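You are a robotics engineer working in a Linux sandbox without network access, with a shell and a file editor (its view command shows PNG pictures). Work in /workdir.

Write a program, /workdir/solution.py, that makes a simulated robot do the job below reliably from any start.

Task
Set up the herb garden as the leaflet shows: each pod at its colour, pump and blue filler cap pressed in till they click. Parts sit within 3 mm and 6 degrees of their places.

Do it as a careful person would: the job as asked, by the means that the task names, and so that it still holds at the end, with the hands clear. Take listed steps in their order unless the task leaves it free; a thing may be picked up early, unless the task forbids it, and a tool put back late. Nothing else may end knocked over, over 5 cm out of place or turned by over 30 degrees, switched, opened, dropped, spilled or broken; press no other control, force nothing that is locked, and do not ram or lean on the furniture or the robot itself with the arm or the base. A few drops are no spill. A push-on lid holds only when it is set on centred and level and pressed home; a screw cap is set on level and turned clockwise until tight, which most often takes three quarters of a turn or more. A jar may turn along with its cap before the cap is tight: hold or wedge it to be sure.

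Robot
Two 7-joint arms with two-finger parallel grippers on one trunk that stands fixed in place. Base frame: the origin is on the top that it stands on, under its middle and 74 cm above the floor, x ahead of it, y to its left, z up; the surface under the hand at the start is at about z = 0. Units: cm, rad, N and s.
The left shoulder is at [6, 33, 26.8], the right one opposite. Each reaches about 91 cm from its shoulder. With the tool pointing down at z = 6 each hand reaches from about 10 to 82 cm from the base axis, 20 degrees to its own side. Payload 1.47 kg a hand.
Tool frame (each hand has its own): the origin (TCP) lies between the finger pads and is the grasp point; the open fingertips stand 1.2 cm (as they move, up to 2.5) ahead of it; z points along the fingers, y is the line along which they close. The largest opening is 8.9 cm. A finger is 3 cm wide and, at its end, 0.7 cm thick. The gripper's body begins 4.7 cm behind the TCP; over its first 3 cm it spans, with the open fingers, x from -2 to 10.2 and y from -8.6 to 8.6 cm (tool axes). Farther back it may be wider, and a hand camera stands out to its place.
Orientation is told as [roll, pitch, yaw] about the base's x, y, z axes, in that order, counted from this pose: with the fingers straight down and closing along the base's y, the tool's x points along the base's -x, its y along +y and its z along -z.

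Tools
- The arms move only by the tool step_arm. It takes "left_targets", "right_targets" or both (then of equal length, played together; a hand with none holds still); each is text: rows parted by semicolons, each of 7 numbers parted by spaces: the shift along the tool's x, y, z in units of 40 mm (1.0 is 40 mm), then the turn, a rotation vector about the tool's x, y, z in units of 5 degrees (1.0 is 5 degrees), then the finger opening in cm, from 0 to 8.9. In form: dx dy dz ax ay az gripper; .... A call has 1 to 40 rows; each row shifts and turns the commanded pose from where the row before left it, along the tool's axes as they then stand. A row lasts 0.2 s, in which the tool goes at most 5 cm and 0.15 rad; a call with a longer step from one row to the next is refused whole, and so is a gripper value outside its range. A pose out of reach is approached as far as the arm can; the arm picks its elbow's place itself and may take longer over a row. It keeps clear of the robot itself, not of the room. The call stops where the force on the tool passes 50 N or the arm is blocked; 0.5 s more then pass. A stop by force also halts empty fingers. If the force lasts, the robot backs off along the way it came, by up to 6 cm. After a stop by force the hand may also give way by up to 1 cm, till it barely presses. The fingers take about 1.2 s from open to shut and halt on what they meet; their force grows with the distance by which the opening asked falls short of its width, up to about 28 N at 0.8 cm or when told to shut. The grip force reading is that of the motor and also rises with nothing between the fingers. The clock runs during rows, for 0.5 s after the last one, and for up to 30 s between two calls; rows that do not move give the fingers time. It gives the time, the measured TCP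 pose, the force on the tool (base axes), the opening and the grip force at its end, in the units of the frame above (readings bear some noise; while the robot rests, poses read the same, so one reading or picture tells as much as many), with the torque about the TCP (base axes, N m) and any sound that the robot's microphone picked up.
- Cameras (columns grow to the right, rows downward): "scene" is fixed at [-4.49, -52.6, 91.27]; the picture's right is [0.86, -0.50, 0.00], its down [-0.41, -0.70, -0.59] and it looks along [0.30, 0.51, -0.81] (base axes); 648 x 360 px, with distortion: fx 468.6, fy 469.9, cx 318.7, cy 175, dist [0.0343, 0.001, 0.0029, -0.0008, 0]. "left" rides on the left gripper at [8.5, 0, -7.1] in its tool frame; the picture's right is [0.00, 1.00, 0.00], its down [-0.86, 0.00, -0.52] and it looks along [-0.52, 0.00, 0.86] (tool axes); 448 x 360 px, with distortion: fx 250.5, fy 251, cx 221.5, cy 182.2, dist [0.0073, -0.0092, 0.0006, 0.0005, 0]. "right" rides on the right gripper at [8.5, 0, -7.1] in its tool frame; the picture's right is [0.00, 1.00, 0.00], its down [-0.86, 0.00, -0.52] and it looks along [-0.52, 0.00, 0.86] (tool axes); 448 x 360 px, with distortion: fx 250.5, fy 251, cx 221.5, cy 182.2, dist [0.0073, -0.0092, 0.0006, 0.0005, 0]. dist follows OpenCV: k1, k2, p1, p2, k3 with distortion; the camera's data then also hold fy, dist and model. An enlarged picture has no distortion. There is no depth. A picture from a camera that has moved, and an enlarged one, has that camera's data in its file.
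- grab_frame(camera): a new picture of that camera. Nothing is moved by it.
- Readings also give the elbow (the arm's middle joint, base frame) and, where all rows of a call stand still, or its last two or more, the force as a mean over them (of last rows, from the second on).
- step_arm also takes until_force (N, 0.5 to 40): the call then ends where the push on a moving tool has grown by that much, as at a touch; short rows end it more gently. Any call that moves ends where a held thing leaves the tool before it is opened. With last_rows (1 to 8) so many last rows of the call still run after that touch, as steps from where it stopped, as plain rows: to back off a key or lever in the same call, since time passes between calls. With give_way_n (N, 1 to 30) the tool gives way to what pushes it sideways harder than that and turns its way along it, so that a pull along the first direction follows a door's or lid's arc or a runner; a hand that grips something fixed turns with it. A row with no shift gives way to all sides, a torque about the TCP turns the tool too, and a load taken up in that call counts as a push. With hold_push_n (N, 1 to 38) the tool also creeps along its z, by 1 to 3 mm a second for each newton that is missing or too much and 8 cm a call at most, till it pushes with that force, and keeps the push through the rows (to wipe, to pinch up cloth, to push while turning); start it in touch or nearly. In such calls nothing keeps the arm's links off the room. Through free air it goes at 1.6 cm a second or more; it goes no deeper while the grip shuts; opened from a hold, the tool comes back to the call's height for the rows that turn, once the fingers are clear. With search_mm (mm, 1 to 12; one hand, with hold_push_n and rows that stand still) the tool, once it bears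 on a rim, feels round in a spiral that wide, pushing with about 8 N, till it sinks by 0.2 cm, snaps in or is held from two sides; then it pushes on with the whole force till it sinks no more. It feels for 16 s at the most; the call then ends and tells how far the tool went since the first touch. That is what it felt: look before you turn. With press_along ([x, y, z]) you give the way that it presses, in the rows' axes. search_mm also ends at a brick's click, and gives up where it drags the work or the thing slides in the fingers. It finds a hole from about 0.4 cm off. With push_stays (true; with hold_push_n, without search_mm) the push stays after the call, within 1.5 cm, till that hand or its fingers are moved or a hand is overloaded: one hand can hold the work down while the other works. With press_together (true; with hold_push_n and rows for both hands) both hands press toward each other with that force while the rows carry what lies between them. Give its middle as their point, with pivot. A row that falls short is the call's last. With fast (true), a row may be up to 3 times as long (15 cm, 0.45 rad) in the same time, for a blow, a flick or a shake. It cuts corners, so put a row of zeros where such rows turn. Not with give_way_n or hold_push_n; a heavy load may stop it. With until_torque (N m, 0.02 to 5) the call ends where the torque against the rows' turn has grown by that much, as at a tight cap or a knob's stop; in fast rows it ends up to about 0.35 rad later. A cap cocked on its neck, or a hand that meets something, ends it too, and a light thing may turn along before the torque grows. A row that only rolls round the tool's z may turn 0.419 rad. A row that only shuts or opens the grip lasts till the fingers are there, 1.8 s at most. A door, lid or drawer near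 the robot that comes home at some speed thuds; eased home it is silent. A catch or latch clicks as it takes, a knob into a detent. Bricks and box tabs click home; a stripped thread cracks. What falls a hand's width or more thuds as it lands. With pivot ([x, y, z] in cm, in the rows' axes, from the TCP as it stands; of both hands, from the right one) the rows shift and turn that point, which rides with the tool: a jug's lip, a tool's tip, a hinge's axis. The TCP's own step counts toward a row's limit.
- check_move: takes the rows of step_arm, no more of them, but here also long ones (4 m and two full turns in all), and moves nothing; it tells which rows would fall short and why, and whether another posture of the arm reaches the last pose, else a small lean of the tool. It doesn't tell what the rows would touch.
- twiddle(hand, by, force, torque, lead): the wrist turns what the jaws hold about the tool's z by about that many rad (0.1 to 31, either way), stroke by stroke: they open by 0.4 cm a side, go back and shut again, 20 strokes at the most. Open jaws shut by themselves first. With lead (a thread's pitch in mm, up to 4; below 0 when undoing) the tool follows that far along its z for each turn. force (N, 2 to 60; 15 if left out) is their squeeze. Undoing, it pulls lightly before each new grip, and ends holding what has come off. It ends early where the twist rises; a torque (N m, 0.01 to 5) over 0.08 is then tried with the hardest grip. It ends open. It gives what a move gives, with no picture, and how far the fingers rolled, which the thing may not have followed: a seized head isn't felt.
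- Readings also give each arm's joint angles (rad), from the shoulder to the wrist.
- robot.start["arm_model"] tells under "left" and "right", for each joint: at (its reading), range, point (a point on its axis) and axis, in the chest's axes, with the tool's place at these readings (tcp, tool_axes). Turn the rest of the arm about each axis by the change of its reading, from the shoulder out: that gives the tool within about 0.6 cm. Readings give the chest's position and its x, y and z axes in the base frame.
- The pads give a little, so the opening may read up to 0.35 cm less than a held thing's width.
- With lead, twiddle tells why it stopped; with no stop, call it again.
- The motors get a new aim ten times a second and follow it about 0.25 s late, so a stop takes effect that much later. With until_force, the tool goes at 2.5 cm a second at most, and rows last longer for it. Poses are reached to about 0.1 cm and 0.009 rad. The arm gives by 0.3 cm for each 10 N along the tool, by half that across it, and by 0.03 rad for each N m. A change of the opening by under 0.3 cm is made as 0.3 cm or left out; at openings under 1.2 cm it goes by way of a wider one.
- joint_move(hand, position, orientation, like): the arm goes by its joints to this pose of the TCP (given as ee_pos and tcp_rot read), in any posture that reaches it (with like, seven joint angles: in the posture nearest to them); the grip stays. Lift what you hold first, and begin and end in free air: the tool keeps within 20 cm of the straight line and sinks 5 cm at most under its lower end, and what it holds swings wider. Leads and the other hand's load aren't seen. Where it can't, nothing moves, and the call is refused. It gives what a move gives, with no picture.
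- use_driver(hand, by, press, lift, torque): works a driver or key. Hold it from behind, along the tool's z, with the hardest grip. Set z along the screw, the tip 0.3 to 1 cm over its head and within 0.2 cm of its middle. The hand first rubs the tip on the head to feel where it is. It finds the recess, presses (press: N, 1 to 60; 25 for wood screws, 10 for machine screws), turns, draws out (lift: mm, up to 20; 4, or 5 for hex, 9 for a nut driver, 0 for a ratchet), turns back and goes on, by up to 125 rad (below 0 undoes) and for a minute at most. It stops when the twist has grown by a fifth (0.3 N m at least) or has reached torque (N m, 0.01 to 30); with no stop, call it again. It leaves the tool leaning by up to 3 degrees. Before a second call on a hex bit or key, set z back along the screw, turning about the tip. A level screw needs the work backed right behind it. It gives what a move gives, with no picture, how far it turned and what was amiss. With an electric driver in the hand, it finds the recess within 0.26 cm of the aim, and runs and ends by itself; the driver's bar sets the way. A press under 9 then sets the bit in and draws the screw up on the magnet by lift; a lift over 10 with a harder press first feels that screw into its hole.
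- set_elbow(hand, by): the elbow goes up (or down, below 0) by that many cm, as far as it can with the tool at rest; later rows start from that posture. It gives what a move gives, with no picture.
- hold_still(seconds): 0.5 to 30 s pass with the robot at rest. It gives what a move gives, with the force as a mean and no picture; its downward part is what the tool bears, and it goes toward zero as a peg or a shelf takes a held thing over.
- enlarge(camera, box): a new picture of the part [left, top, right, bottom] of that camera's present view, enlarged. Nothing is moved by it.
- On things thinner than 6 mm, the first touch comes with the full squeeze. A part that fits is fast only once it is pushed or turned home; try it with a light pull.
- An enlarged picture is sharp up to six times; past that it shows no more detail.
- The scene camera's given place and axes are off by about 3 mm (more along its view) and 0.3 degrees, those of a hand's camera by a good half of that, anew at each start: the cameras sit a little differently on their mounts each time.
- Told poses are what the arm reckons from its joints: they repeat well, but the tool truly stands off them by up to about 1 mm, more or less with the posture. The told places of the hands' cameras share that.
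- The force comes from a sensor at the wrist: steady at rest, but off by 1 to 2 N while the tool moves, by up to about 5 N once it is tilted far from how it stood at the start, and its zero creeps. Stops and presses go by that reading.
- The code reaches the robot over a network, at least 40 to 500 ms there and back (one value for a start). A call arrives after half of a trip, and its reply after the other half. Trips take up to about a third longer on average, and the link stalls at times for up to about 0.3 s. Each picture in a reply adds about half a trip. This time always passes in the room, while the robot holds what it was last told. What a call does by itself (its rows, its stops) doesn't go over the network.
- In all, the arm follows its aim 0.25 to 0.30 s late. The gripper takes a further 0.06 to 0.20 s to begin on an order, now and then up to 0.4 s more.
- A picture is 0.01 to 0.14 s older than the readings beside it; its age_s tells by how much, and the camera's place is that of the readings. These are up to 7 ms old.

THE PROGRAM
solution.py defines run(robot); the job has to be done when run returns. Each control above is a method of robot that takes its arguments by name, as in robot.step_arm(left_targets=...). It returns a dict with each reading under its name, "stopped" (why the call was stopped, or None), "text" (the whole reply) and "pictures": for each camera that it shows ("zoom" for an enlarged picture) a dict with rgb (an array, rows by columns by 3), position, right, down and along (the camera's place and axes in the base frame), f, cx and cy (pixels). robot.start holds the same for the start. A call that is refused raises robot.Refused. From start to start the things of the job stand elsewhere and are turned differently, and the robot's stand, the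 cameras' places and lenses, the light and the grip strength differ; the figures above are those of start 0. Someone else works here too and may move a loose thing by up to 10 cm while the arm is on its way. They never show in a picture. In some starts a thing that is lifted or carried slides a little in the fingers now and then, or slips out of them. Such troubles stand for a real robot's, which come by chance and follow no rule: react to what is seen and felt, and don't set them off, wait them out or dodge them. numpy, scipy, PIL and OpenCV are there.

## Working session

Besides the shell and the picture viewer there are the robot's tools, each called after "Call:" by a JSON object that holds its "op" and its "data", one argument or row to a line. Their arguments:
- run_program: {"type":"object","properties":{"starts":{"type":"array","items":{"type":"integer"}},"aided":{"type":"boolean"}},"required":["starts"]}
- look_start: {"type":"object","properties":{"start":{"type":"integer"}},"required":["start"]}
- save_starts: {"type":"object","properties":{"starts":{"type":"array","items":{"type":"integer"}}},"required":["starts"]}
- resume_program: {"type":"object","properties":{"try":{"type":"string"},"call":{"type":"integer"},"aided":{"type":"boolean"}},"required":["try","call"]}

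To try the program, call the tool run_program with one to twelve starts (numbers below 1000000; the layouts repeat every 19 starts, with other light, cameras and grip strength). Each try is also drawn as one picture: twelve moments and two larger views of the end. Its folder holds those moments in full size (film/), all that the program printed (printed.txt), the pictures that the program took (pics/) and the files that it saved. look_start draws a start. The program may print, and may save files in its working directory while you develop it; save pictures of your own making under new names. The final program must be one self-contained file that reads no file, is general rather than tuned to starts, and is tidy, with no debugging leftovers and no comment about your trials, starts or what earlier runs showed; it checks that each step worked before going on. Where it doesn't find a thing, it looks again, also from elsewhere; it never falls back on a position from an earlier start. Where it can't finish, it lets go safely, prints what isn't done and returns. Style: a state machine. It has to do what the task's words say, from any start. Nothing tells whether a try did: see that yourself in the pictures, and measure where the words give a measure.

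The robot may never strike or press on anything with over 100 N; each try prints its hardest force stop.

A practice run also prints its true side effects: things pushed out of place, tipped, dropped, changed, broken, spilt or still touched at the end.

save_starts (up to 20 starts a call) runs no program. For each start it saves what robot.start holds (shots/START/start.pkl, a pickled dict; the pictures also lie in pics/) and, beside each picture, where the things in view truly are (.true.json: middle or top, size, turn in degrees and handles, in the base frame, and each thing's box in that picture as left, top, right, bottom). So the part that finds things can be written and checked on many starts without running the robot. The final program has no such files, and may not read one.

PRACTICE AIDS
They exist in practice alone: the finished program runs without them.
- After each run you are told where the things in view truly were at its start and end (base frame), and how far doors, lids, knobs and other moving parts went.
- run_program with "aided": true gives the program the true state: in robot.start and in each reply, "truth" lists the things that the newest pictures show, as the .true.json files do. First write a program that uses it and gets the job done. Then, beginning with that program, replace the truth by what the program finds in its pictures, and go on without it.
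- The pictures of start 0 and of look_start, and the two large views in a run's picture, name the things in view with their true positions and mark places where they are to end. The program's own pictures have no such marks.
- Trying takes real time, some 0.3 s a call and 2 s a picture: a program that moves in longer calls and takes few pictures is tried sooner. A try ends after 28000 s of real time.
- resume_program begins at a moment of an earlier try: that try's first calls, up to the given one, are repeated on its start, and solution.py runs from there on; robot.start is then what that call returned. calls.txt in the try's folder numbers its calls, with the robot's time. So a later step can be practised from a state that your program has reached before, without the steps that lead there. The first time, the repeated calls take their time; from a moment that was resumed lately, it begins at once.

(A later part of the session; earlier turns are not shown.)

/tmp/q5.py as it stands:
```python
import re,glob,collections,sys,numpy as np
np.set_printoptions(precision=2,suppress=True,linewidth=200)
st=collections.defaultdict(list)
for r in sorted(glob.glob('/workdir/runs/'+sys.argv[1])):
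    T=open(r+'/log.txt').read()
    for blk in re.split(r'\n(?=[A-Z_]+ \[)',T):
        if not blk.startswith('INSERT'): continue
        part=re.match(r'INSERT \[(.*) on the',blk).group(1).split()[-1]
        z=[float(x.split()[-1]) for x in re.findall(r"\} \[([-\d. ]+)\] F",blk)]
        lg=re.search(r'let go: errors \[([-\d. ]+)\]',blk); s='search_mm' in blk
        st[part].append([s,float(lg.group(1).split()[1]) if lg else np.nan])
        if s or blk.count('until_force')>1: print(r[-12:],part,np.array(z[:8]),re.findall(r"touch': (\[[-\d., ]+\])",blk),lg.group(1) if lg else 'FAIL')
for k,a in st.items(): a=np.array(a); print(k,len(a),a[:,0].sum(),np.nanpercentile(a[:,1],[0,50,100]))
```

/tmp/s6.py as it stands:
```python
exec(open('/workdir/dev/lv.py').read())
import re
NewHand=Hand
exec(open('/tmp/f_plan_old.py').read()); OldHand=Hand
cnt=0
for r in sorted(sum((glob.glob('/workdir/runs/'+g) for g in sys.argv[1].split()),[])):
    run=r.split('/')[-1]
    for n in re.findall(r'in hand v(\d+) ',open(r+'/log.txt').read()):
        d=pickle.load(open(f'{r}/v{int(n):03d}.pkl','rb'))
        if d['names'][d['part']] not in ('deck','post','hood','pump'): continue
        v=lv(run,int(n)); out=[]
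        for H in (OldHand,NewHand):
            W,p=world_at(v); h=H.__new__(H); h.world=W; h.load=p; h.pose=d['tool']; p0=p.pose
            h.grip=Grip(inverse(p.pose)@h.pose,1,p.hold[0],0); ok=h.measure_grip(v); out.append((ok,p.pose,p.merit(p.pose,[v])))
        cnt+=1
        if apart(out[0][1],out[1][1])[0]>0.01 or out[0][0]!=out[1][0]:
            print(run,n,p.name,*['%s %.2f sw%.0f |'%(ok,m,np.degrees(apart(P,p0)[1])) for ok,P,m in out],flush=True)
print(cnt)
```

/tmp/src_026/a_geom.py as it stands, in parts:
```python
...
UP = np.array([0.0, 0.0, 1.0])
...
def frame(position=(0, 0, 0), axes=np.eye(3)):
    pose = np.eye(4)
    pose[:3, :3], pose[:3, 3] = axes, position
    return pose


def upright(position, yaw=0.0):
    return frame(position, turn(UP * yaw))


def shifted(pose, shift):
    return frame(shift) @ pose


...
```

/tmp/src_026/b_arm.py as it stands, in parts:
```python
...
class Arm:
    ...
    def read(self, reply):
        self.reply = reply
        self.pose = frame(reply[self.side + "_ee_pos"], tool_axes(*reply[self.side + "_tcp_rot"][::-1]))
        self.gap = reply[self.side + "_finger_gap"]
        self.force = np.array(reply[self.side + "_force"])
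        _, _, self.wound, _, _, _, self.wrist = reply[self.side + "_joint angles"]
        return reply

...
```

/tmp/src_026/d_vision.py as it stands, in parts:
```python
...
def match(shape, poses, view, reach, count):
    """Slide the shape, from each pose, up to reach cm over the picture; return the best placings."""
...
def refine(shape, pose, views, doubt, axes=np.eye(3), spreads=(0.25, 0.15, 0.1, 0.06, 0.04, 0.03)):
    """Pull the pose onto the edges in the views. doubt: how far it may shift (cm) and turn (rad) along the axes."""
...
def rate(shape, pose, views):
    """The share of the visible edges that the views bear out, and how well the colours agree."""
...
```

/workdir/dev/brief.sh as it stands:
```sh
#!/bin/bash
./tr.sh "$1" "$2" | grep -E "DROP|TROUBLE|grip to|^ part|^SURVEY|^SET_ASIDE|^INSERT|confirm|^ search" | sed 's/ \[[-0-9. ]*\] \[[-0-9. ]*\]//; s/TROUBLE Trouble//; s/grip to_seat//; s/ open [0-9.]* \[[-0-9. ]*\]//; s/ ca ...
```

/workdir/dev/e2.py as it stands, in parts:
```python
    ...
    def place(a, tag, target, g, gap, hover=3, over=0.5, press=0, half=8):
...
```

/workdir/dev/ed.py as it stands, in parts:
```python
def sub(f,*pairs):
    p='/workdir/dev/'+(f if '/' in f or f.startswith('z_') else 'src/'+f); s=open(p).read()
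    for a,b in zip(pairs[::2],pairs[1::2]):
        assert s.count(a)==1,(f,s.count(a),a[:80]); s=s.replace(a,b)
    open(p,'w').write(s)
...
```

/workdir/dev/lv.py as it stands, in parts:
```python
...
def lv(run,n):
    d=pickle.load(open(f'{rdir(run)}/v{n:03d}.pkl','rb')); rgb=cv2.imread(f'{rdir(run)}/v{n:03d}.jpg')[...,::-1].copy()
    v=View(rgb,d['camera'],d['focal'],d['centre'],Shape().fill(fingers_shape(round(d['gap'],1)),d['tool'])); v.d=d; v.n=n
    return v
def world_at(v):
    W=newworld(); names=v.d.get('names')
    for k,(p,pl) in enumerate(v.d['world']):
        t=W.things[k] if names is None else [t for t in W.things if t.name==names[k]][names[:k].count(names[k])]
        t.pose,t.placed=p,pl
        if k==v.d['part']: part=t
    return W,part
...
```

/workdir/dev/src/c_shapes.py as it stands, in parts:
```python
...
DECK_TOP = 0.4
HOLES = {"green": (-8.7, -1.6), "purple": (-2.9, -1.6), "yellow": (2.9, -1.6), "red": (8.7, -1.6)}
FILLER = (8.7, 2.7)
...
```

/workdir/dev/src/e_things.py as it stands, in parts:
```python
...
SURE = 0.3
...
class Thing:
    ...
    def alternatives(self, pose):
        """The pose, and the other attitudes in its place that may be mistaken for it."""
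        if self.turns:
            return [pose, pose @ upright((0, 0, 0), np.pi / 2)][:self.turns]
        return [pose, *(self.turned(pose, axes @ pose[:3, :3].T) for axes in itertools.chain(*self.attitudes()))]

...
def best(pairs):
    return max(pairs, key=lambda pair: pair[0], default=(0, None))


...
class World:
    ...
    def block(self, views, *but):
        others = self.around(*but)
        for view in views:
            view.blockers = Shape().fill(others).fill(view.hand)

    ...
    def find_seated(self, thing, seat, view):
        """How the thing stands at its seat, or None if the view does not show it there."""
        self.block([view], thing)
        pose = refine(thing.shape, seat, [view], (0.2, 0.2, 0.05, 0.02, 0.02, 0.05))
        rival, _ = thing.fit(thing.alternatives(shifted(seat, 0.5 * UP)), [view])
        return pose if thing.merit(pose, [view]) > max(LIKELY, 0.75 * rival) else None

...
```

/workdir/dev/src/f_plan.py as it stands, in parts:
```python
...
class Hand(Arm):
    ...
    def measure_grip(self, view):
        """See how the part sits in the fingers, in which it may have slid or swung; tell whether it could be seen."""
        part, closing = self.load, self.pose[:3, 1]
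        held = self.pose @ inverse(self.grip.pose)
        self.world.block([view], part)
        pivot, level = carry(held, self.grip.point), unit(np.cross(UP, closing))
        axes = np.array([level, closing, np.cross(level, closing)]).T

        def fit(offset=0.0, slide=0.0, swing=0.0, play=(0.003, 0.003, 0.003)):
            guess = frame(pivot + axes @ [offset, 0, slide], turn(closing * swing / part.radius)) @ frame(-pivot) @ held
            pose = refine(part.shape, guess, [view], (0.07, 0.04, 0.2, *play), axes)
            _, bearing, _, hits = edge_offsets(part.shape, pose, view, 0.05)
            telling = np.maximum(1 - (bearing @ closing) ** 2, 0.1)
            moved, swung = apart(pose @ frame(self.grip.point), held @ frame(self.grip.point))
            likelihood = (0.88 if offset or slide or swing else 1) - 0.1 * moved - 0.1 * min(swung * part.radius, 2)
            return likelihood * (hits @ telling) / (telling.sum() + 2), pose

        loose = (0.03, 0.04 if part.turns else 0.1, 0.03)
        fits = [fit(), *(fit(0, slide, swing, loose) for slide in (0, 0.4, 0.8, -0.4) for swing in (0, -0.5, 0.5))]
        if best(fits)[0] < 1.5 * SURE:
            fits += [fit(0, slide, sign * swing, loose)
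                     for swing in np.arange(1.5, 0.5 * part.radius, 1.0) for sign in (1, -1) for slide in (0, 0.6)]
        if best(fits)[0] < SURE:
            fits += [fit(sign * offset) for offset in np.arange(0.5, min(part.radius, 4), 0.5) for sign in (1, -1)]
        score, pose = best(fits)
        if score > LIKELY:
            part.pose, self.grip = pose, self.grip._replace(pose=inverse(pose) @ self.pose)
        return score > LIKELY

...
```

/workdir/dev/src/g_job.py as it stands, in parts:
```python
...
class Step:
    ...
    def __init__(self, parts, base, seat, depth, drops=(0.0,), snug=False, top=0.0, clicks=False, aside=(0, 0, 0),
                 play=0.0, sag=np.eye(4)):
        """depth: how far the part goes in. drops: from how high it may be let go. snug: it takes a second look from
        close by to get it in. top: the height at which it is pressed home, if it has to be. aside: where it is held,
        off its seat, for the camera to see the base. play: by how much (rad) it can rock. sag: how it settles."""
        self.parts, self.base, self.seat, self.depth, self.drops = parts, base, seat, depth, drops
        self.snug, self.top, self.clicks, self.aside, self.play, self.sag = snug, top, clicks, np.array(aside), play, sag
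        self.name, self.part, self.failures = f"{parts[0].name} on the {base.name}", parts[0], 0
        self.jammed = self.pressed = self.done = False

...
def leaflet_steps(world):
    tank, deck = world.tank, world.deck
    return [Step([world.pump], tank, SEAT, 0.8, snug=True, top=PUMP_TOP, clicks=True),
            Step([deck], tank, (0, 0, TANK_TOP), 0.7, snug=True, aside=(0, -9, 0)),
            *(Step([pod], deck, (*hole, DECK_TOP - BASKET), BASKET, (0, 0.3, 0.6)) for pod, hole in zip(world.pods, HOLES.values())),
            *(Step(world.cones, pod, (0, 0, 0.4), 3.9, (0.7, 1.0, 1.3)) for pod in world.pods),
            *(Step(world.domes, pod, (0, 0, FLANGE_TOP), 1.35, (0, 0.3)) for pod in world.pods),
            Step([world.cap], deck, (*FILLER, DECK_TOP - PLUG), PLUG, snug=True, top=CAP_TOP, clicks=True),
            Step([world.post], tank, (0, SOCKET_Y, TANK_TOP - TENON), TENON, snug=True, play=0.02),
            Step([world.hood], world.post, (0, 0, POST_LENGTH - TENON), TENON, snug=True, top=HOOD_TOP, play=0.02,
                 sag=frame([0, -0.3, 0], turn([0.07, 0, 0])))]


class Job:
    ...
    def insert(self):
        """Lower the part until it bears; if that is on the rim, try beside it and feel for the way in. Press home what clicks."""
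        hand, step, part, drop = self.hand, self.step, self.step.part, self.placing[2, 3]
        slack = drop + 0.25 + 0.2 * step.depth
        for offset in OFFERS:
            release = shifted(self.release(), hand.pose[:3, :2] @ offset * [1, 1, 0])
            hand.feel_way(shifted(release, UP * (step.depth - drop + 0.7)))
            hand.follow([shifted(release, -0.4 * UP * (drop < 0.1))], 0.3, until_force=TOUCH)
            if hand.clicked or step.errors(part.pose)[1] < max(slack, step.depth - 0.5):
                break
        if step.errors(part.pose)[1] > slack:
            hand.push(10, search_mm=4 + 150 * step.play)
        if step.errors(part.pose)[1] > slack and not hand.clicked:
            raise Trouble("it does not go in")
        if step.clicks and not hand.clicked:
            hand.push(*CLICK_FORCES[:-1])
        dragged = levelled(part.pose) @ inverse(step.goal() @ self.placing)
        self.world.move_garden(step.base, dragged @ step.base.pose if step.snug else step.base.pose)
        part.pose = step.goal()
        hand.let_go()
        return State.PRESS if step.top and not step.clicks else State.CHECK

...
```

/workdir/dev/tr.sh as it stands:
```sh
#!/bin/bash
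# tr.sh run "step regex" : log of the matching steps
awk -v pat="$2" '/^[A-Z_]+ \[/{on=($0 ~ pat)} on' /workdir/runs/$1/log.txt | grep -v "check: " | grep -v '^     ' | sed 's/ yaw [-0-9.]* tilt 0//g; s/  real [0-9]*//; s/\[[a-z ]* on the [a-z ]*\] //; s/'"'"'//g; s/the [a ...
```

View /tmp/a.png

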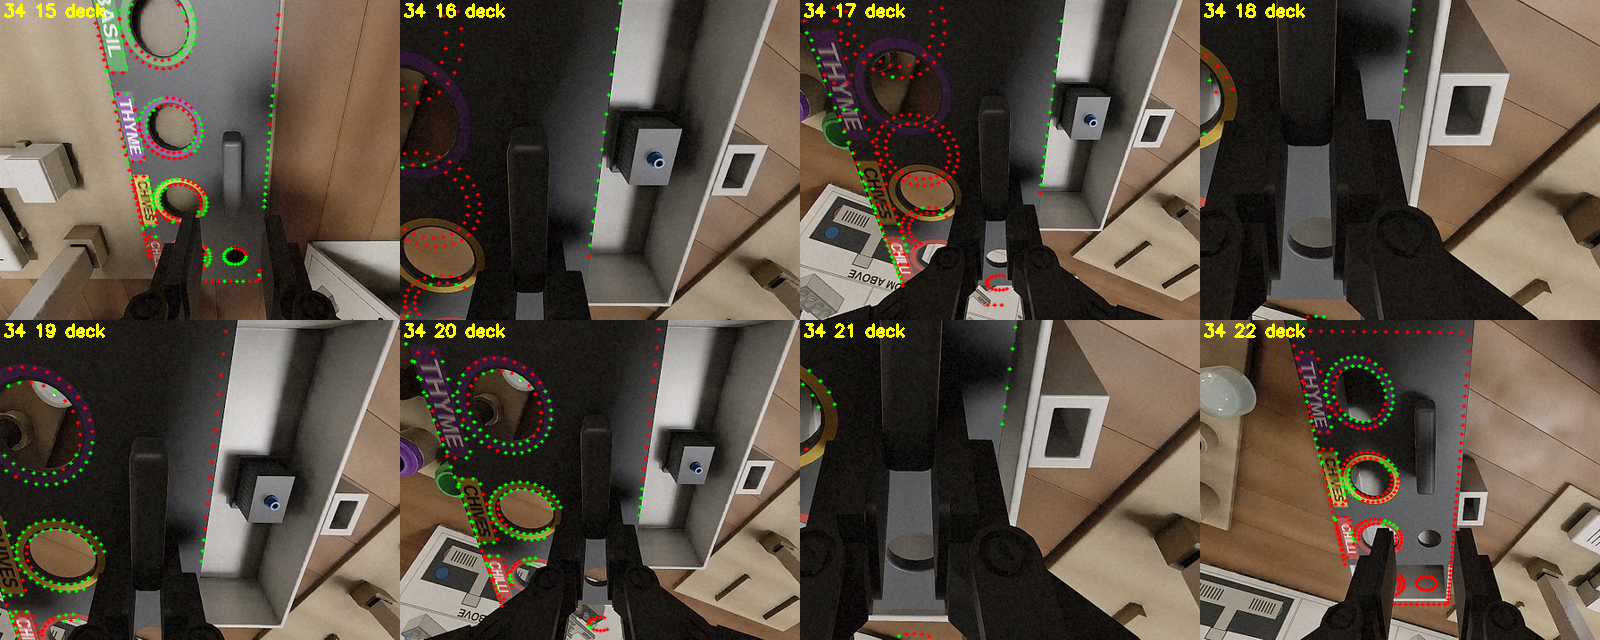

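```bash
cd /workdir/dev; OMP_NUM_THREADS=1 python /tmp/q5.py "02[6-9]* 03[0-4]*" | tail -8; cp src/f_plan.py /tmp/f_plan_old.py; python - <<'E'
exec(open('ed.py').read())
sub('f_plan.py','''            fits += [fit(sign * offset) for offset in np.arange(0.5, min(part.radius, 4), 0.5) for sign in (1, -1)]
        score, pose = best(fits)
''','''            fits += [fit(sign * offset) for offset in np.arange(0.5, min(part.radius, 4.5), 0.5) for sign in (1, -1)]
            fits = [best((score * (0.3 + rate(part.shape, pose, [view])[1]), (score, pose)) for score, pose in fits)[1]]
        score, pose = best(fits)
''')
sub('e_things.py','''        rival, _ = thing.fit(thing.alternatives(shifted(seat, 0.5 * UP)), [view])
''','''        nearby = match(thing.shape, [seat], view, 0.6 * thing.radius, 1)
        rival, _ = thing.fit(thing.alternatives(shifted(seat, 0.5 * UP)) + nearby, [view])
''')
E
sed -i 's/rival, q = p.fit(p.alternatives(shifted(seat, 0.5 \* UP)), \[v\])/rival, q = p.fit(p.alternatives(shifted(seat, 0.5 * UP))+match(p.shape,[seat],v,0.6*p.radius,1), [v])/' /tmp/s1.py
export OMP_NUM_THREADS=1; (python /tmp/s6.py "026_start100 035* 030*" > /tmp/o1 2>&1 &) ; timeout 560 python /tmp/s1.py "03[2-5]*"; cat /tmp/o1
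```

```text
032_start121 20 pump e0.73 0.44 0.83 [ 0.   -0.12  0.15] t1
032_start121 93 cap e0.85 0.70 0.87 [ 0.01 -0.06  0.23] t4
032_start121 106 hood e0.61 0.56 0.81 [ 0.03 -0.36 -0.36] t3
032_start122 102 hood e0.57 0.49 0.70 [ 0.01 -0.39 -0.36] t2
032_start136 70 dome e0.70 0.51 0.87 [ 0.06  0.1  -0.19] t3
032_start136 98 post e0.67 0.27 1.10 [ 0.11 -0.07 -0.42] t3
032_start136 104 hood e0.60 0.54 0.66 [ 0.01 -0.42 -0.33] t3
033_start123 22 pump e0.70 0.40 0.83 [ 0.   -0.23  0.32] t2
033_start123 110 hood e0.64 0.24 0.83 [-0.   -0.43 -0.26] t3
033_start124 103 hood e0.61 0.59 0.73 [-0.05 -0.45 -0.41] t3
033_start125 114 hood e0.56 0.36 0.70 [ 0.04 -0.43 -0.43] t4
033_start126 79 dome e0.62 0.52 0.88 [-0.12 -0.05 -0.27] t2
033_start126 101 hood e0.58 0.36 0.74 [ 0.05 -0.35 -0.4 ] t2
034_start127 71 dome e0.69 0.56 0.84 [-0.08 -0.01 -0.24] t2
034_start127 81 dome e0.68 0.51 0.83 [-0.1  -0.04 -0.3 ] t1
034_start127 87 cap e0.80 0.78 0.87 [0.04 0.06 0.37] t4
034_start127 99 hood e0.70 0.58 0.80 [ 0.   -0.42 -0.35] t3
034_start129 76 dome e0.68 0.58 0.81 [ 0.23 -0.   -0.36] t1
034_start129 94 hood e0.66 0.49 0.86 [-0.17 -0.41 -0.35] t3
034_start130 100 hood e0.65 0.49 0.86 [-0.01 -0.34 -0.3 ] t3
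035_start131 85 dome e0.66 0.49 0.87 [-0.06 -0.02 -0.24] t4
035_start131 108 hood e0.50 0.41 0.67 [ 0.01 -0.32 -0.5 ] t2
035_start132 70 dome e0.74 0.53 0.87 [-0.01 -0.02 -0.28] t3
035_start132 76 dome e0.69 0.57 0.86 [-0.15 -0.01 -0.22] t2
035_start132 86 dome e0.65 0.52 0.87 [-0.05  0.1  -0.27] t6
035_start132 104 hood e0.56 0.52 0.78 [-0.07 -0.37 -0.4 ] t3
035_start133 114 hood e0.67 0.49 0.88 [ 0.02 -0.32 -0.18] t3
035_start134 13 pump e0.68 0.36 0.84 [-0.01 -0.15  0.22] t0
035_start134 22 deck e0.64 0.28 0.97 [-0.01 -0.05  0.15] t3
035_start134 27 pod e0.57 0.57 0.77 [0.06 0.16 0.52] t3
035_start134 28 pod e0.59 0.43 0.71 [-0.23 -0.14  0.65] t3
035_start134 32 pod e0.69 0.66 0.85 [-0.15 -0.12  0.4 ] t3
pump 16 [0.84 0.47 1.01] [0.68 0.34 0.83]
deck 16 [0.82 0.76 1.  ] [0.64 0.28 0.96]
pod 65 [0.79 0.78 1.  ] [0.57 0.43 0.71]
cone 60 [0.91 0.86 1.39] [0.72 0.62 0.94]
dome 60 [0.69 0.57 0.95] [0.59 0.44 0.81]
cap 15 [0.85 0.81 1.  ] [0.79 0.64 0.87]
post 15 [0.73 0.49 1.05] [0.66 0.27 0.95]
hood 15 [0.61 0.49 0.8 ] [0.5  0.24 0.66]
035_start134 17 deck True 0.34 sw0 | True 0.35 sw0 |
91
```

```bash
cd /workdir/dev; python - <<'E'
exec(open('ed.py').read())
sub('e_things.py','''        nearby = match(thing.shape, [seat], view, 0.6 * thing.radius, 1)
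        rival, _ = thing.fit(thing.alternatives(shifted(seat, 0.5 * UP)) + nearby, [view])
''','''        rival, _ = thing.fit(thing.alternatives(shifted(seat, 0.5 * UP)), [view])
''','''        """The pose, and the other attitudes in its place that may be mistaken for it."""
        if self.turns:
            return [pose, pose @ upright((0, 0, 0), np.pi / 2)][:self.turns]
''','''        """The pose and those that may be mistaken for it: a hole further along, or other attitudes in its place."""
        if self.turns == 1:
            return [pose @ frame([slide, 0, 0]) for slide in (0, HOLE_PITCH, -HOLE_PITCH)]
        if self.turns == 2:
            return [pose, pose @ upright((0, 0, 0), np.pi / 2)]
''')
sub('c_shapes.py','''HOLES = {"green": (-8.7, -1.6), "purple": (-2.9, -1.6), "yellow": (2.9, -1.6), "red": (8.7, -1.6)}''',
'''HOLE_PITCH = 5.8
HOLES = {colour: ((k - 1.5) * HOLE_PITCH, -1.6) for k, colour in enumerate(("green", "purple", "yellow", "red"))}''')
E
sed -i 's/+match(p.shape,\[seat\],v,0.6\*p.radius,1)//; s/for n in re.findall(r.seated v(\\d+) .,open(r+.\/log.txt.).read()):/&\n        d=pickle.load(open(f"{r}\/v{int(n):03d}.pkl","rb"))\n        if len(sys.argv)>2 and d["names"][d["part"]] not in sys.argv[2]: continue/' /tmp/s1.py
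sed -i "s/'%s %.2f sw%.0f |'%(ok,m,np.degrees(apart(P,p0)\[1\]))/'%s %.2f sw%.0f %s|'%(ok,m,np.degrees(apart(P,p0)[1]),(inverse(p0)@P)[:3,3])/" /tmp/s6.py
export OMP_NUM_THREADS=1; (python /tmp/s6.py "026_start100 035_start134" > /tmp/o1 2>&1 &) ; timeout 560 python /tmp/s1.py "02[6-9]* 03[0-5]*" deck; cat /tmp/o1; python /tmp/q5.py "0[23][0-46-9]_start1??" | grep -E "deck|^(hood|post)"
```

```text
035_start134 22 deck e0.64 0.28 0.36 [-5.84 -0.11  0.43] t2
deck 37 [0.82 0.75 1.  ] [0.64 0.28 0.36]
026_start100 deck [11.18 11.01 11.1 ] ['[-0.27, -0.1, -0.07]'] FAIL
026_start100 deck [11.14 10.93 10.95] ['[-1.1, 0.03, -0.1]'] FAIL
026_start100 deck [11.07 10.71 10.73] ['[-1.06, 0.47, -0.2]'] FAIL
027_start105 deck [11.9  11.85 11.93 10.5  10.5  17.46] [] 0.01 0.02 0.01
027_start106 deck [10.94 10.31 10.28 10.27 17.16] ['[-0.76, 0.56, -0.14]']  0.01 -0.23  0.01
028_start109 deck [11.04 10.64] [] 0.01 0.1  0.01
030_start116 deck [11.23 10.72] [] 0.   0.01 0.  
033_start123 deck [11.44 11.43 11.52 10.89] [] 0.   0.07 0.  
034_start127 deck [11.26 11.24 11.25 10.69] [] 0.01 0.02 0.01
deck 36 4.0 [-0.23  0.02  0.37]
post 32 0.0 [-0.21  0.    0.47]
hood 33 1.0 [-0.24 -0.18 -0.12]
```

```bash
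cd /workdir/dev; cat /tmp/o1; for r in $(ls /workdir/runs | grep -E "^0(2[6-9]|3[0-5])"); do ./tr.sh $r "deck on|post on" | grep -E "let go" | awk -v r=$r '{gsub(/[][]/," "); if ($4<1 && $5>0.14) print r, NR, $0}'; done; ./tr.sh 027_start106 "deck on" | sed 's/ STOP | touch {}/ STOP/' | tail -22
```

```text
026_start101 2  let go: errors  0.01 0.3 0.   F  -0.5 -0.3 -0.3 
026_start102 1  let go: errors  0.01 0.37 0.01  F   0. 0.3 -1.5 
026_start102 2  let go: errors  0.02 0.18 0.   F  0. 1.3 1.  
028_start110 2  let go: errors  0.04 0.16 0.01  F  0.7 0. 0.9 
031_start116 2  let go: errors  0.03 0.47 0.   F  -0.2 1.3 -1.1 
035_start134 1  let go: errors  0. 0.38 0.   F  -0.3 0.4 0.  
 grip to_seat True pitch 0 lean 4 twist 0.46 open 2.8 [0. 0. 1.73] w 1.2 cost 0.0
PICK left call 167
 gap 1.19 F before [0. 0.1 0.7] after [ 0.1 0.1 -0.9]
AIM left call 173
 follow v30 tank True merit 0.34 [-0.2 0.23 0. ] [ 0. -0. 0.3]
 in hand v31 True merit 0.80 [ 0.06 0.01 -0.1 ] [-0.1 0.2 -0.1]
 tank [29.7 -7.29 -0. ] y-175.7 t0.0 | part 
ALIGN left call 180
 in hand v32 True merit 0.84 [ 0.01 0.01 -0. ] [0. 0. 0.]
 adjust v32 tank rate 0.79 [ 0.02 -0.01 0. ] [ 0. -0. 0.] 
 tank [29.72 -7.3 -0. ] y-175.7 t0.0 | part 
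INSERT left call 184
 #188 t362 {until_force: 5.0} [29.95 -9.77 10.94] F[ 0. 0.1 -0.9] gap 1.19 STOP
 #189 t379 {hold_push_n: 10, search_mm: 4.0} [29.27 -9.2 10.31] F[ 3.4 -7.9 7.2] gap 1.19 | {went: [-0.76, 0.56, -0.14]}
 #190 t381 {hold_push_n: 2} [29.18 -8.84 10.28] F[ 2.8 -4.1 0.1] gap 1.19 | 
 let go: errors [ 0.01 -0.23 0.01] F [ 2.8 -4.1 0.1]
 #191 t383 {} [29.18 -8.83 10.27] F[-0.1 0. 0.3] gap 2.86 | 
 #192 t385 {} [29.12 -8.59 17.16] F[-0.1 0.1 -0.2] gap 2.86 | 
CHECK left call 192
 adjust v33 tank rate 0.78 [-0.07 -0.06 0. ] [ 0. -0. -0.] 
 seated v33 merit 0.85 
 seats? [ 0.08 -0.02 0. ]
```

```bash
cd /workdir/dev; ./tr.sh 026_start102 "deck on" | sed 's/ STOP | touch {}/ STOP/' | tail -12; OMP_NUM_THREADS=1 python /tmp/s6.py "026_start100 035_start134"
```

```text
ALIGN left call 115
 in hand v22 True merit 0.76 [ 0.07 -0.02 -0.08] [-0. 0. 0.]
 adjust v22 tank rate 0.89 [-0.07 -0.06 0. ] [ 0. -0. -0.] 
 tank [39.11 -5.49 -0. ] y82.3 t0.1 | part 
INSERT left call 117
 #119 t242 {until_force: 5.0} [36.71 -4.94 10.82] F[ 0. 0.3 -1.5] gap 1.2 STOP
 let go: errors [0.01 0.37 0.01] F [ 0. 0.3 -1.5]
CHECK left call 121
 adjust v23 tank rate 0.91 [-0.05 -0.03 0. ] [ 0. -0. 0.1] 
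 seated v23 merit 0.74 
 seats? [ 0.05 -0.06 0.01]
 #125 joint_move [ 0.89 -0.61 -0.06 2.29 -0.04 1.46 -0.77] None
035_start134 17 deck True 0.34 sw0 [2.65 0.02 0.16]| True 0.35 sw0 [-3.11  0.    0.12]|
21
```

```bash
cd /workdir/dev; python - <<'E'
exec(open('ed.py').read())
sub('g_job.py','''                 play=0.0, sag=np.eye(4)):''','''                 play=0.0, sag=np.eye(4), slack=None):''',
'''can rock. sag: how it settles."""''','''can rock. sag: how it settles.
        slack: how far above its seat it may seem to bear and yet count as in."""''',
'''        self.name, self.part, self.failures = f"{parts''','''        self.slack = slack or 0.25 + 0.2 * depth
        self.name, self.part, self.failures = f"{parts''',
'snug=True, aside=(0, -9, 0)),','snug=True, aside=(0, -9, 0), slack=0.25),',
'slack = drop + 0.25 + 0.2 * step.depth','slack = drop + step.slack')
sub('f_plan.py','''        if best(fits)[0] < SURE:
            fits += [fit(sign * offset) for offset in np.arange(0.5, min(part.radius, 4.5), 0.5) for sign in (1, -1)]
            fits = [best((score * (0.3 + rate(part.shape, pose, [view])[1]), (score, pose)) for score, pose in fits)[1]]
        score, pose = best(fits)
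''','''        score, pose = best(fits)
        if score < SURE:
            fits += [fit(sign * offset) for offset in np.arange(0.5, min(part.radius, 4.5), 0.5) for sign in (1, -1)]
            score, pose = max(fits, key=lambda pair: pair[0] * (0.3 + rate(part.shape, pair[1], [view])[1]))
''')
E
cat > /tmp/s7.py <<'E'
exec(open('/workdir/dev/lv.py').read())
v=lv('035_start134',17); W,p=world_at(v); W.block([v],p); p0=p.pose
for s in (2.65,-3.11):
    P=refine(p.shape,p0@frame([s,0,0.12]),[v],(0.07,0.04,0.2,.003,.003,.003)); print(s,rate(p.shape,P,[v]))
E
export OMP_NUM_THREADS=1; python /tmp/s7.py; (python /tmp/s6.py "026_start100 035_start134" > /tmp/o1 2>&1 &) ; python /tmp/s2.py "03[3-5]*" "(deck|hood)"; cat /tmp/o1; ./dev.sh
```

```text
2.65 (np.float64(0.7201227932499804), np.float64(0.24577219669635514))
-3.11 (np.float64(0.7669559280397993), np.float64(0.889688043367295))
33 123 103 hood True True 0.55 [0.4  0.56] t3 t0
33 123 106 hood True True 0.46 [0.35 0.66] t5 t5
33 124 99 hood True True 0.57 [0.39 0.71] t4 t2
33 125 27 deck True True 1.01 [0.71 0.69] t4 t4
34 128 15 deck True True 1.01 [0.68 0.41] t0 t0
34 128 94 hood True True 0.61 [0.41 0.64] t3 t2
34 130 15 deck True True 0.93 [0.66 0.69] t4 t4
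34 130 96 hood True True 0.55 [0.37 0.67] t3 t0
35 131 17 deck True True 0.98 [0.69 0.37] t0 t1
35 133 110 hood True True 0.54 [0.37 0.72] t3 t0
Still running in the background as job /tmp/bash_jobs.1000/a76702b41342 (pid 9877).
```

```bash
tail -n +13 /tmp/bash_jobs.1000/a76702b41342/stdout; cat /tmp/bash_jobs.1000/a76702b41342/stderr; grep -c HOLE_PITCH /workdir/solution.py
```

```text
deck 12 [ 0.93  0.67  0.66 27.82] [ 0.88  0.61  0.37 15.16]
hood 12 [ 0.55  0.39  0.63 20.57] [ 0.44  0.3   0.45 13.27]
035_start134 17 deck True 0.34 sw0 [2.65 0.02 0.16]| True 0.35 sw0 [-3.11  0.    0.12]|
21
2028 ../solution.py
3
```

Call:
{"op": "run_program", "data": {
  "starts": [134,135,137,138]
}}

```text
start 134: the program ran to its end; ended at 817 s after 497 calls; force stops 0; side effects: none; picture: runs/036_start134/film.png
truly, at the start (base frame, cm): herb garden tank middle [25.8, 15.7, 3.6], turned 34.0 degrees; garden deck middle [37.6, 46.4, 2.8], turned -85.0 degrees; green basil pod middle [39.7, -2.1, 3.1], turned -85.0 degrees; seeded peat cone middle [32.2, -2.7, 3.1], turned -85.0 degrees; sprouting dome middle [26.5, -1.0, 2.3], turned -176.0 degrees; purple thyme pod middle [40.1, -7.7, 3.1], turned -85.0 degrees; seeded peat cone middle [32.7, -8.3, 3.1], turned -85.0 degrees; sprouting dome middle [42.8, -25.1, 2.3], turned 7.0 degrees; yellow chives pod middle [40.6, -13.2, 3.1], turned -85.0 degrees; seeded peat cone middle [27.3, -13.8, 3.1], turned -129.0 degrees; sprouting dome middle [20.7, -12.6, 2.1], turned 120.0 degrees; red chilli pod middle [41.1, -18.8, 3.1], turned -85.0 degrees; seeded peat cone middle [33.6, -19.5, 3.1], turned -85.0 degrees; sprouting dome middle [26.1, -20.1, 2.3], turned -85.0 degrees; lamp post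 middle [27.8, 37.6, 8.0], turned -85.0 degrees; grow lamp hood middle [22.6, 45.1, 3.0], turned -85.0 degrees
truly, at the end (base frame, cm): herb garden tank middle [25.8, 15.7, 3.6], turned 34.0 degrees; garden deck middle [26.5, 14.8, 8.2], turned 34.0 degrees; green basil pod middle [20.2, 8.6, 7.0], turned -79.0 degrees; seeded peat cone middle [29.8, 15.0, 7.6], turned -94.0 degrees; sprouting dome middle [24.9, 11.8, 10.0], turned -107.0 degrees; purple thyme pod middle [25.0, 11.8, 7.0], turned -79.0 degrees; seeded peat cone middle [34.6, 18.3, 7.6], turned -84.0 degrees; sprouting dome middle [20.2, 8.6, 10.0], turned -15.0 degrees; yellow chives pod middle [29.8, 15.0, 7.0], turned -35.0 degrees; seeded peat cone middle [20.1, 8.7, 7.6], turned -124.0 degrees; sprouting dome middle [29.9, 15.0, 10.0], turned 112.0 degrees; red chilli pod middle [34.6, 18.3, 7.0], turned -103.0 degrees; seeded peat cone middle [25.0, 11.9, 7.6], turned -83.0 degrees; sprouting dome middle [34.6, 18.2, 10.0], turned -75.0 degrees; lamp post middle [23.1, 19.7, 12.0], turned -146.0 degrees; grow lamp hood middle [25.7, 15.9, 18.0], turned 34.0 degrees
The herb garden is set up.

start 135: the program ran to its end; ended at 920 s after 548 calls; force stops 0; side effects: none; picture: runs/036_start135/film.png
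truly, at the start (base frame, cm): herb garden tank middle [27.5, 6.2, 3.6], turned -172.0 degrees; garden deck middle [46.9, 34.6, 2.7], turned -20.0 degrees; green basil pod middle [35.9, -16.7, 3.1], turned -93.0 degrees; seeded peat cone middle [28.4, -16.2, 3.1], turned -93.0 degrees; sprouting dome middle [18.6, -15.2, 2.3], turned -113.0 degrees; purple thyme pod middle [35.6, -22.2, 3.1], turned -93.0 degrees; seeded peat cone middle [30.7, -20.5, 3.1], turned 18.0 degrees; sprouting dome middle [34.9, -40.2, 2.3], turned -81.0 degrees; yellow chives pod middle [35.3, -27.8, 3.1], turned -93.0 degrees; seeded peat cone middle [25.5, -28.2, 3.1], turned -36.0 degrees; red chilli pod middle [35.0, -33.4, 3.1], turned -93.0 degrees; seeded peat cone middle [27.5, -33.0, 3.1], turned -93.0 degrees; sprouting dome middle [20.5, -26.5, 2.3], turned -20.0 degrees; lamp post middle [30.2, 23.5, 8.0], turned -96.0 degrees; grow lamp hood middle [26.6, 32.0, 3.0], turned -96.0 degrees; garden pump middle [26.7, 46.9, 1.9], turned -16.0 degrees
truly, at the end (base frame, cm): herb garden tank middle [27.5, 6.2, 3.6], turned -172.0 degrees; garden deck middle [27.3, 7.4, 8.2], turned -172.0 degrees; green basil pod middle [35.7, 10.3, 7.0], turned -85.0 degrees; seeded peat cone middle [35.8, 10.3, 7.6], turned -87.0 degrees; sprouting dome middle [24.2, 8.6, 10.0], turned -117.0 degrees; purple thyme pod middle [29.9, 9.4, 7.0], turned -173.0 degrees; seeded peat cone middle [29.9, 9.3, 7.6], turned 27.0 degrees; sprouting dome middle [35.7, 10.2, 10.0], turned -56.0 degrees; yellow chives pod middle [24.2, 8.6, 7.0], turned -68.0 degrees; seeded peat cone middle [24.1, 8.7, 7.6], turned -30.0 degrees; sprouting dome middle [30.0, 9.5, 10.0], turned 8.0 degrees; red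 chilli pod middle [18.4, 7.7, 7.0], turned -99.0 degrees; seeded peat cone middle [18.4, 7.7, 7.6], turned -86.0 degrees; sprouting dome middle [18.4, 7.7, 10.0], turned -28.0 degrees; lamp post middle [28.3, 1.4, 12.0], turned -172.0 degrees; grow lamp hood middle [27.7, 6.0, 18.0], turned -172.0 degrees
pump on the tank: the pump slipped out of the fingers
purple pod on the deck: the right hand did not get through (stopped in row 14 (right hand): the force on the tool changed by as much as was asked; the commanded pose now lies on the row's line, as far along as the tool got)
dome on the purple pod: the right hand did not get through (stopped in row 35 (right hand): the arm was blocked (arm near the robot's body); the commanded pose is now the measured one)
The herb garden is set up.

start 137: the program ran to its end; ended at 809 s after 481 calls; force stops 0; side effects: none; picture: runs/036_start137/film.png
truly, at the start (base frame, cm): herb garden tank middle [34.6, 1.6, 3.6], turned -91.0 degrees; garden deck middle [38.0, 31.3, 2.8], turned -91.0 degrees; green basil pod middle [37.5, -16.3, 3.1], turned -88.0 degrees; seeded peat cone middle [31.1, -19.2, 3.1], turned 30.0 degrees; sprouting dome middle [17.6, -14.1, 1.9], turned 176.0 degrees; purple thyme pod middle [37.6, -21.9, 3.1], turned -88.0 degrees; seeded peat cone middle [28.4, -23.8, 3.1], turned -170.0 degrees; sprouting dome middle [17.3, -24.7, 1.9], turned 75.0 degrees; yellow chives pod middle [37.8, -27.5, 3.1], turned -88.0 degrees; seeded peat cone middle [30.3, -27.8, 3.1], turned -88.0 degrees; sprouting dome middle [31.8, -38.6, 2.3], turned 176.0 degrees; red chilli pod middle [38.0, -33.1, 3.1], turned -88.0 degrees; seeded peat cone middle [30.5, -33.3, 3.1], turned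 -88.0 degrees; sprouting dome middle [19.6, -40.7, 2.0], turned 29.0 degrees; lamp post middle [27.4, 23.5, 8.0], turned -91.0 degrees; grow lamp hood middle [22.9, 31.6, 3.0], turned -91.0 degrees
truly, at the end (base frame, cm): herb garden tank middle [34.6, 1.6, 3.6], turned -91.0 degrees; garden deck middle [33.4, 1.6, 8.2], turned -91.0 degrees; green basil pod middle [31.9, 10.3, 7.0], turned -92.0 degrees; seeded peat cone middle [31.7, -7.0, 7.6], turned 48.0 degrees; sprouting dome middle [31.9, 4.5, 10.0], turned 169.0 degrees; purple thyme pod middle [31.8, 4.5, 7.0], turned -72.0 degrees; seeded peat cone middle [31.9, 4.5, 7.6], turned -168.0 degrees; sprouting dome middle [31.7, -7.1, 10.0], turned 2.0 degrees; yellow chives pod middle [31.7, -1.3, 7.0], turned -102.0 degrees; seeded peat cone middle [31.8, -1.2, 7.6], turned -89.0 degrees; sprouting dome middle [31.7, -1.2, 10.0], turned -157.0 degrees; red chilli pod middle [31.7, -7.1, 7.0], turned -88.0 degrees; seeded peat cone middle [31.9, 10.4, 7.6], turned -93.0 degrees; sprouting dome middle [32.0, 10.3, 10.0], turned 8.0 degrees; lamp post middle [39.5, 1.5, 12.0], turned -91.0 degrees; grow lamp hood middle [34.8, 1.5, 18.0], turned -91.0 degrees
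pump on the tank: the left hand fell short
The herb garden is set up.

start 138: the program ran to its end; ended at 867 s after 474 calls; force stops 0; side effects: none; picture: runs/036_start138/film.png
truly, at the start (base frame, cm): herb garden tank middle [39.2, -3.3, 3.6], turned -97.0 degrees; garden deck middle [44.3, 26.1, 2.8], turned -93.0 degrees; green basil pod middle [39.4, -22.2, 3.1], turned -93.0 degrees; seeded peat cone middle [34.8, -21.3, 3.1], turned -175.0 degrees; purple thyme pod middle [39.0, -27.8, 3.1], turned -93.0 degrees; seeded peat cone middle [32.9, -29.9, 3.1], turned 156.0 degrees; sprouting dome middle [24.1, -26.9, 2.3], turned -93.0 degrees; yellow chives pod middle [38.7, -33.4, 3.1], turned -93.0 degrees; seeded peat cone middle [33.2, -34.3, 3.1], turned 177.0 degrees; sprouting dome middle [24.0, -37.2, 2.3], turned -171.0 degrees; red chilli pod middle [38.4, -38.9, 3.1], turned -93.0 degrees; seeded peat cone middle [30.9, -38.5, 3.1], turned -93.0 degrees; sprouting dome middle [42.3, -46.3, 1.9], turned 96.0 degrees; lamp post middle [33.3, 18.8, 8.0], turned -93.0 degrees; grow lamp hood middle [29.2, 27.0, 3.0], turned -93.0 degrees; blue filler cap middle [26.8, -43.2, 1.9], turned -93.0 degrees
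truly, at the end (base frame, cm): herb garden tank middle [39.2, -3.3, 3.6], turned -97.0 degrees; garden deck middle [38.1, -3.2, 8.2], turned -97.0 degrees; green basil pod middle [37.5, 5.7, 7.0], turned -86.0 degrees; seeded peat cone middle [36.9, 0.0, 7.6], turned -176.0 degrees; sprouting dome middle [37.6, 5.7, 10.0], turned 156.0 degrees; purple thyme pod middle [36.9, -0.1, 7.0], turned -92.0 degrees; sprouting dome middle [36.2, -5.8, 10.0], turned -86.0 degrees; yellow chives pod middle [36.2, -5.8, 7.0], turned -103.0 degrees; seeded peat cone middle [36.2, -5.8, 7.6], turned 178.0 degrees; sprouting dome middle [35.4, -11.7, 10.0], turned -174.0 degrees; red chilli pod middle [35.5, -11.6, 7.0], turned -101.0 degrees; seeded peat cone middle [37.5, 5.6, 7.6], turned -99.0 degrees; sprouting dome middle [36.9, -0.1, 10.0], turned 78.0 degrees; lamp post middle [44.0, -3.9, 12.0], turned -97.0 degrees; grow lamp hood middle [39.5, -3.3, 18.0], turned -97.0 degrees; blue filler cap middle [39.7, -12.2, 8.1], turned -109.0 degrees
The herb garden is set up.
```

```bash
cd /workdir/dev; ./tr.sh 036_start134 "deck on" | grep -E "in hand|let go|seat"; ./brief.sh 036_start135 "purple pod on"; ./tr.sh 036_start137 "pump on" | grep -B4 -A4 "TROUBLE"; grep -h -E "leant" /workdir/runs/03[4-6]*/log.txt | cut -c1-160; grep -l "near the robot" /workdir/runs/0[23]*/log.txt; grep -h -B1 "near the robot's body); the command " /workdir/runs/036*/log.txt | cut -c1-120
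```

```text
 grip to_seat True pitch 0 lean 0 twist 1.27 open 2.8 [0. 0. 1.73] w 1.2 cost 0.0
 in hand v17 True merit 0.69 [ 0.08 -0.01 0.59] [-0.3 -0.3 -0.2]
 in hand v18 True merit 0.78 [ 0.07 -0.02 -0.05] [-0. 0. -0.]
 let go: errors [0. 0.01 0. ] F [-0.3 0.2 -0.8]
 seated v19 merit 0.77 
 seats? [ 0.07 -0.03 0.01]
 search v29 purple pod 1.17|part [ 35.56 -22.13 1.02] y-1.5 t0.0 |confirm v30 purple pod True merit 0.82 |part [ 35.56 -22.14 0.9 ] y-1.5 t0.0 |True pitch 0 lean 0 twist 0.80 w 4.0 cost 0.0|!!  the right hand did not get through (stopped in row 14 (right hand): the force on the tool changed by as much as was asked; the commanded pose now lies|search v31 purple pod 1.22|part [ 35.57 -22.16 1.02] y-1.8 t0.0 |confirm v32 purple pod True merit 0.78 |part [ 35.54 -22.18 0.78] y-1.8 t0.0 |True pitch 0 lean 0 twist 1.77 w 4.0 cost 0.0|INSERT right 189|
 in hand v7 True merit 0.70 [-0.13 0.02 0.11] [ 0.1 -0. -0.5]
 #40 t94 {until_force: 5.0} [18.1 -0.25 3.87] F[-0.6 0.5 -0.5] gap 4.0 STOP | touch {}
 let go: errors [17.31 -0.53 1.57] F [-0.6 0.5 -0.5]
 #42 t98 {} [18.11 4.08 6.35] F[-0.6 0.6 -0.7] gap 5.59 | {left hand out of reach, approached as far as the arm can: "row 5 (row 5: the arm would meet the robots body; sh
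 !! TROUBLE Stuck the left hand fell short
RECOVER left call 42
 #43 t98 {} [18.11 4.05 6.34] F[-0.8 0.8 -0.8] gap 5.59 | {left hand out of reach, approached as far as the arm can: "row 1 (row 1: the arm would meet the robots body; sh
 #44 t99 {} [18.11 4.05 6.34] F[-0.6 0.7 -0.7] gap 5.59 | {left hand out of reach, approached as far as the arm can: "row 1 (row 1: the arm would meet the robots body; sh
 #45 joint_move [ 0.92 -0.61 -0.09 2.29 -0.04 1.46 -0.96] None
   #105 t190 {'until_force': 5.0} [53.01 29.95  2.94] F[ 0.6  0.4 -0.1] gap 5.62  |  {'the left wrist leant on something, up to 29 N': ''}
/workdir/runs/030_start116/log.txt
/workdir/runs/031_start116/log.txt
/workdir/runs/036_start135/log.txt
INSPECT [dome on the purple pod] right call 360  real 1407
   #362 t600 {} [ 13.04 -43.24  30.28] F[ 0.5 -0.3  0.3] gap 8.87 STOP | the arm was blocked (arm near the robot's body)
```

```bash
cd /workdir/runs; f=$(grep -l "wrist leant" 03[4-6]*/log.txt); echo $f; grep -B9 -A6 "wrist leant" $f | grep -v "check:" | sed 's/  */ /g' | cut -c1-170; grep "leaflet \[" $f | head -1; awk '$1>=102 && $1<=108' $(dirname $f)/joints.txt | sed 's/  */ /g'; grep -c leant */log.txt | grep -v ":0"
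```

```text
035_start133/log.txt
 search v15 pump 0.87
 search v16 pump 0.84
 cpu 6
 part [56.69 29.93 1.54] y-91.3 t92.6 
APPROACH [pump on the tank] left call 100 real 446
 confirm v17 pump True merit 0.71 [ 0. -0. 0.02] [ 0. 0.6 -0.1] 
 part [56.69 29.93 1.56] y-91.4 t92.0 
 grip to_seat False pitch 45 lean 47 twist 0.06 open 5.6 [-0.35 -0. 1.85] w 4.0 cost 1.1
PICK [pump on the tank] left call 103 real 463
 #105 t190 {'until_force': 5.0} [53.01 29.95 2.94] F[ 0.6 0.4 -0.1] gap 5.62 | {'the left wrist leant on something, up to 29 N': ''}
 gap 4.0 F before [ 0.5 0.4 -0.4] after [ 0.8 0.4 -0.9]
SET_ASIDE [pump on the tank] left call 109 real 488
 in hand v18 True merit 0.21 [0.16 0.02 0.01] [-0.4 1.8 0.7]
 #113 t205 {'until_force': 5.0} [54.94 31.3 3.8 ] F[ 0.8 -1.2 0.1] gap 4.0 STOP | touch {}
 let go: errors [39.33 -0.65 0.52] F [ 0.8 -1.2 0.1]
INSPECT [pump on the tank] left call 115 real 524
     leaflet [46.24  0.32  0.02] y-4.6 t0.1
102 step_arm left [ 0.54 0.33 -0.46 2.92 -0.04 -0.92 0.18] [48. 30. 8.] [-0. 0.8 3.1] [19. 28. 53.]
104 step_arm left [ 0.55 0.3 -0.46 2.92 -0.04 -0.88 0.18] [48. 30. 8.] [-0. 0.8 3.1] [19. 28. 53.]
105 step_arm left [ 0.46 0.59 -0.39 2.7 -0.09 -0.93 0.28] [53. 30. 3.] [0. 0.8 3.1] [25. 26. 48.]
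106 step_arm left [ 0.46 0.58 -0.39 2.7 -0.09 -0.92 0.27] [53. 30. 3.] [-0. 0.8 3.1] [25. 26. 49.]
107 step_arm left [ 0.46 0.59 -0.39 2.7 -0.09 -0.93 0.28] [53. 30. 3.] [0. 0.8 3.1] [25. 26. 48.]
108 step_arm left [ 0.46 0.59 -0.39 2.7 -0.08 -0.93 0.28] [53. 30. 3.] [-0. 0.8 3.1] [25. 26. 48.]
018_start2/log.txt:2
030_start116/log.txt:1
035_start133/log.txt:1
```

```bash
cd /workdir/dev; ls; wc -l src/*; cat build.sh dev.sh; ls /workdir
```

```text
base.py
brief.sh
build.sh
dev.sh
e1.py
e2.py
e3.py
e4.py
ed.py
jb.py
lv.py
mont.py
resume.txt
src
tools.py
tr.sh
vt.py
x_common.py
z_dev.py
z_press.py
z_reach.py
   88 src/a_geom.py
  130 src/b_arm.py
  335 src/c_shapes.py
  312 src/d_vision.py
  358 src/e_things.py
  304 src/f_plan.py
  365 src/g_job.py
 1892 total
#!/bin/bash
# build.sh [dev files...]  : src a..d + given files ; with no args all of src
cd /workdir/dev
if [ $# -eq 0 ]; then cat src/*.py > ../solution.py; else cat "$@" > ../solution.py; fi
python -m py_compile ../solution.py && wc -l ../solution.py
#!/bin/bash
cd /workdir/dev; ./build.sh src/*.py z_dev.py "$@"
__pycache__
dev
pics
runs
shots
solution.py
start0
```

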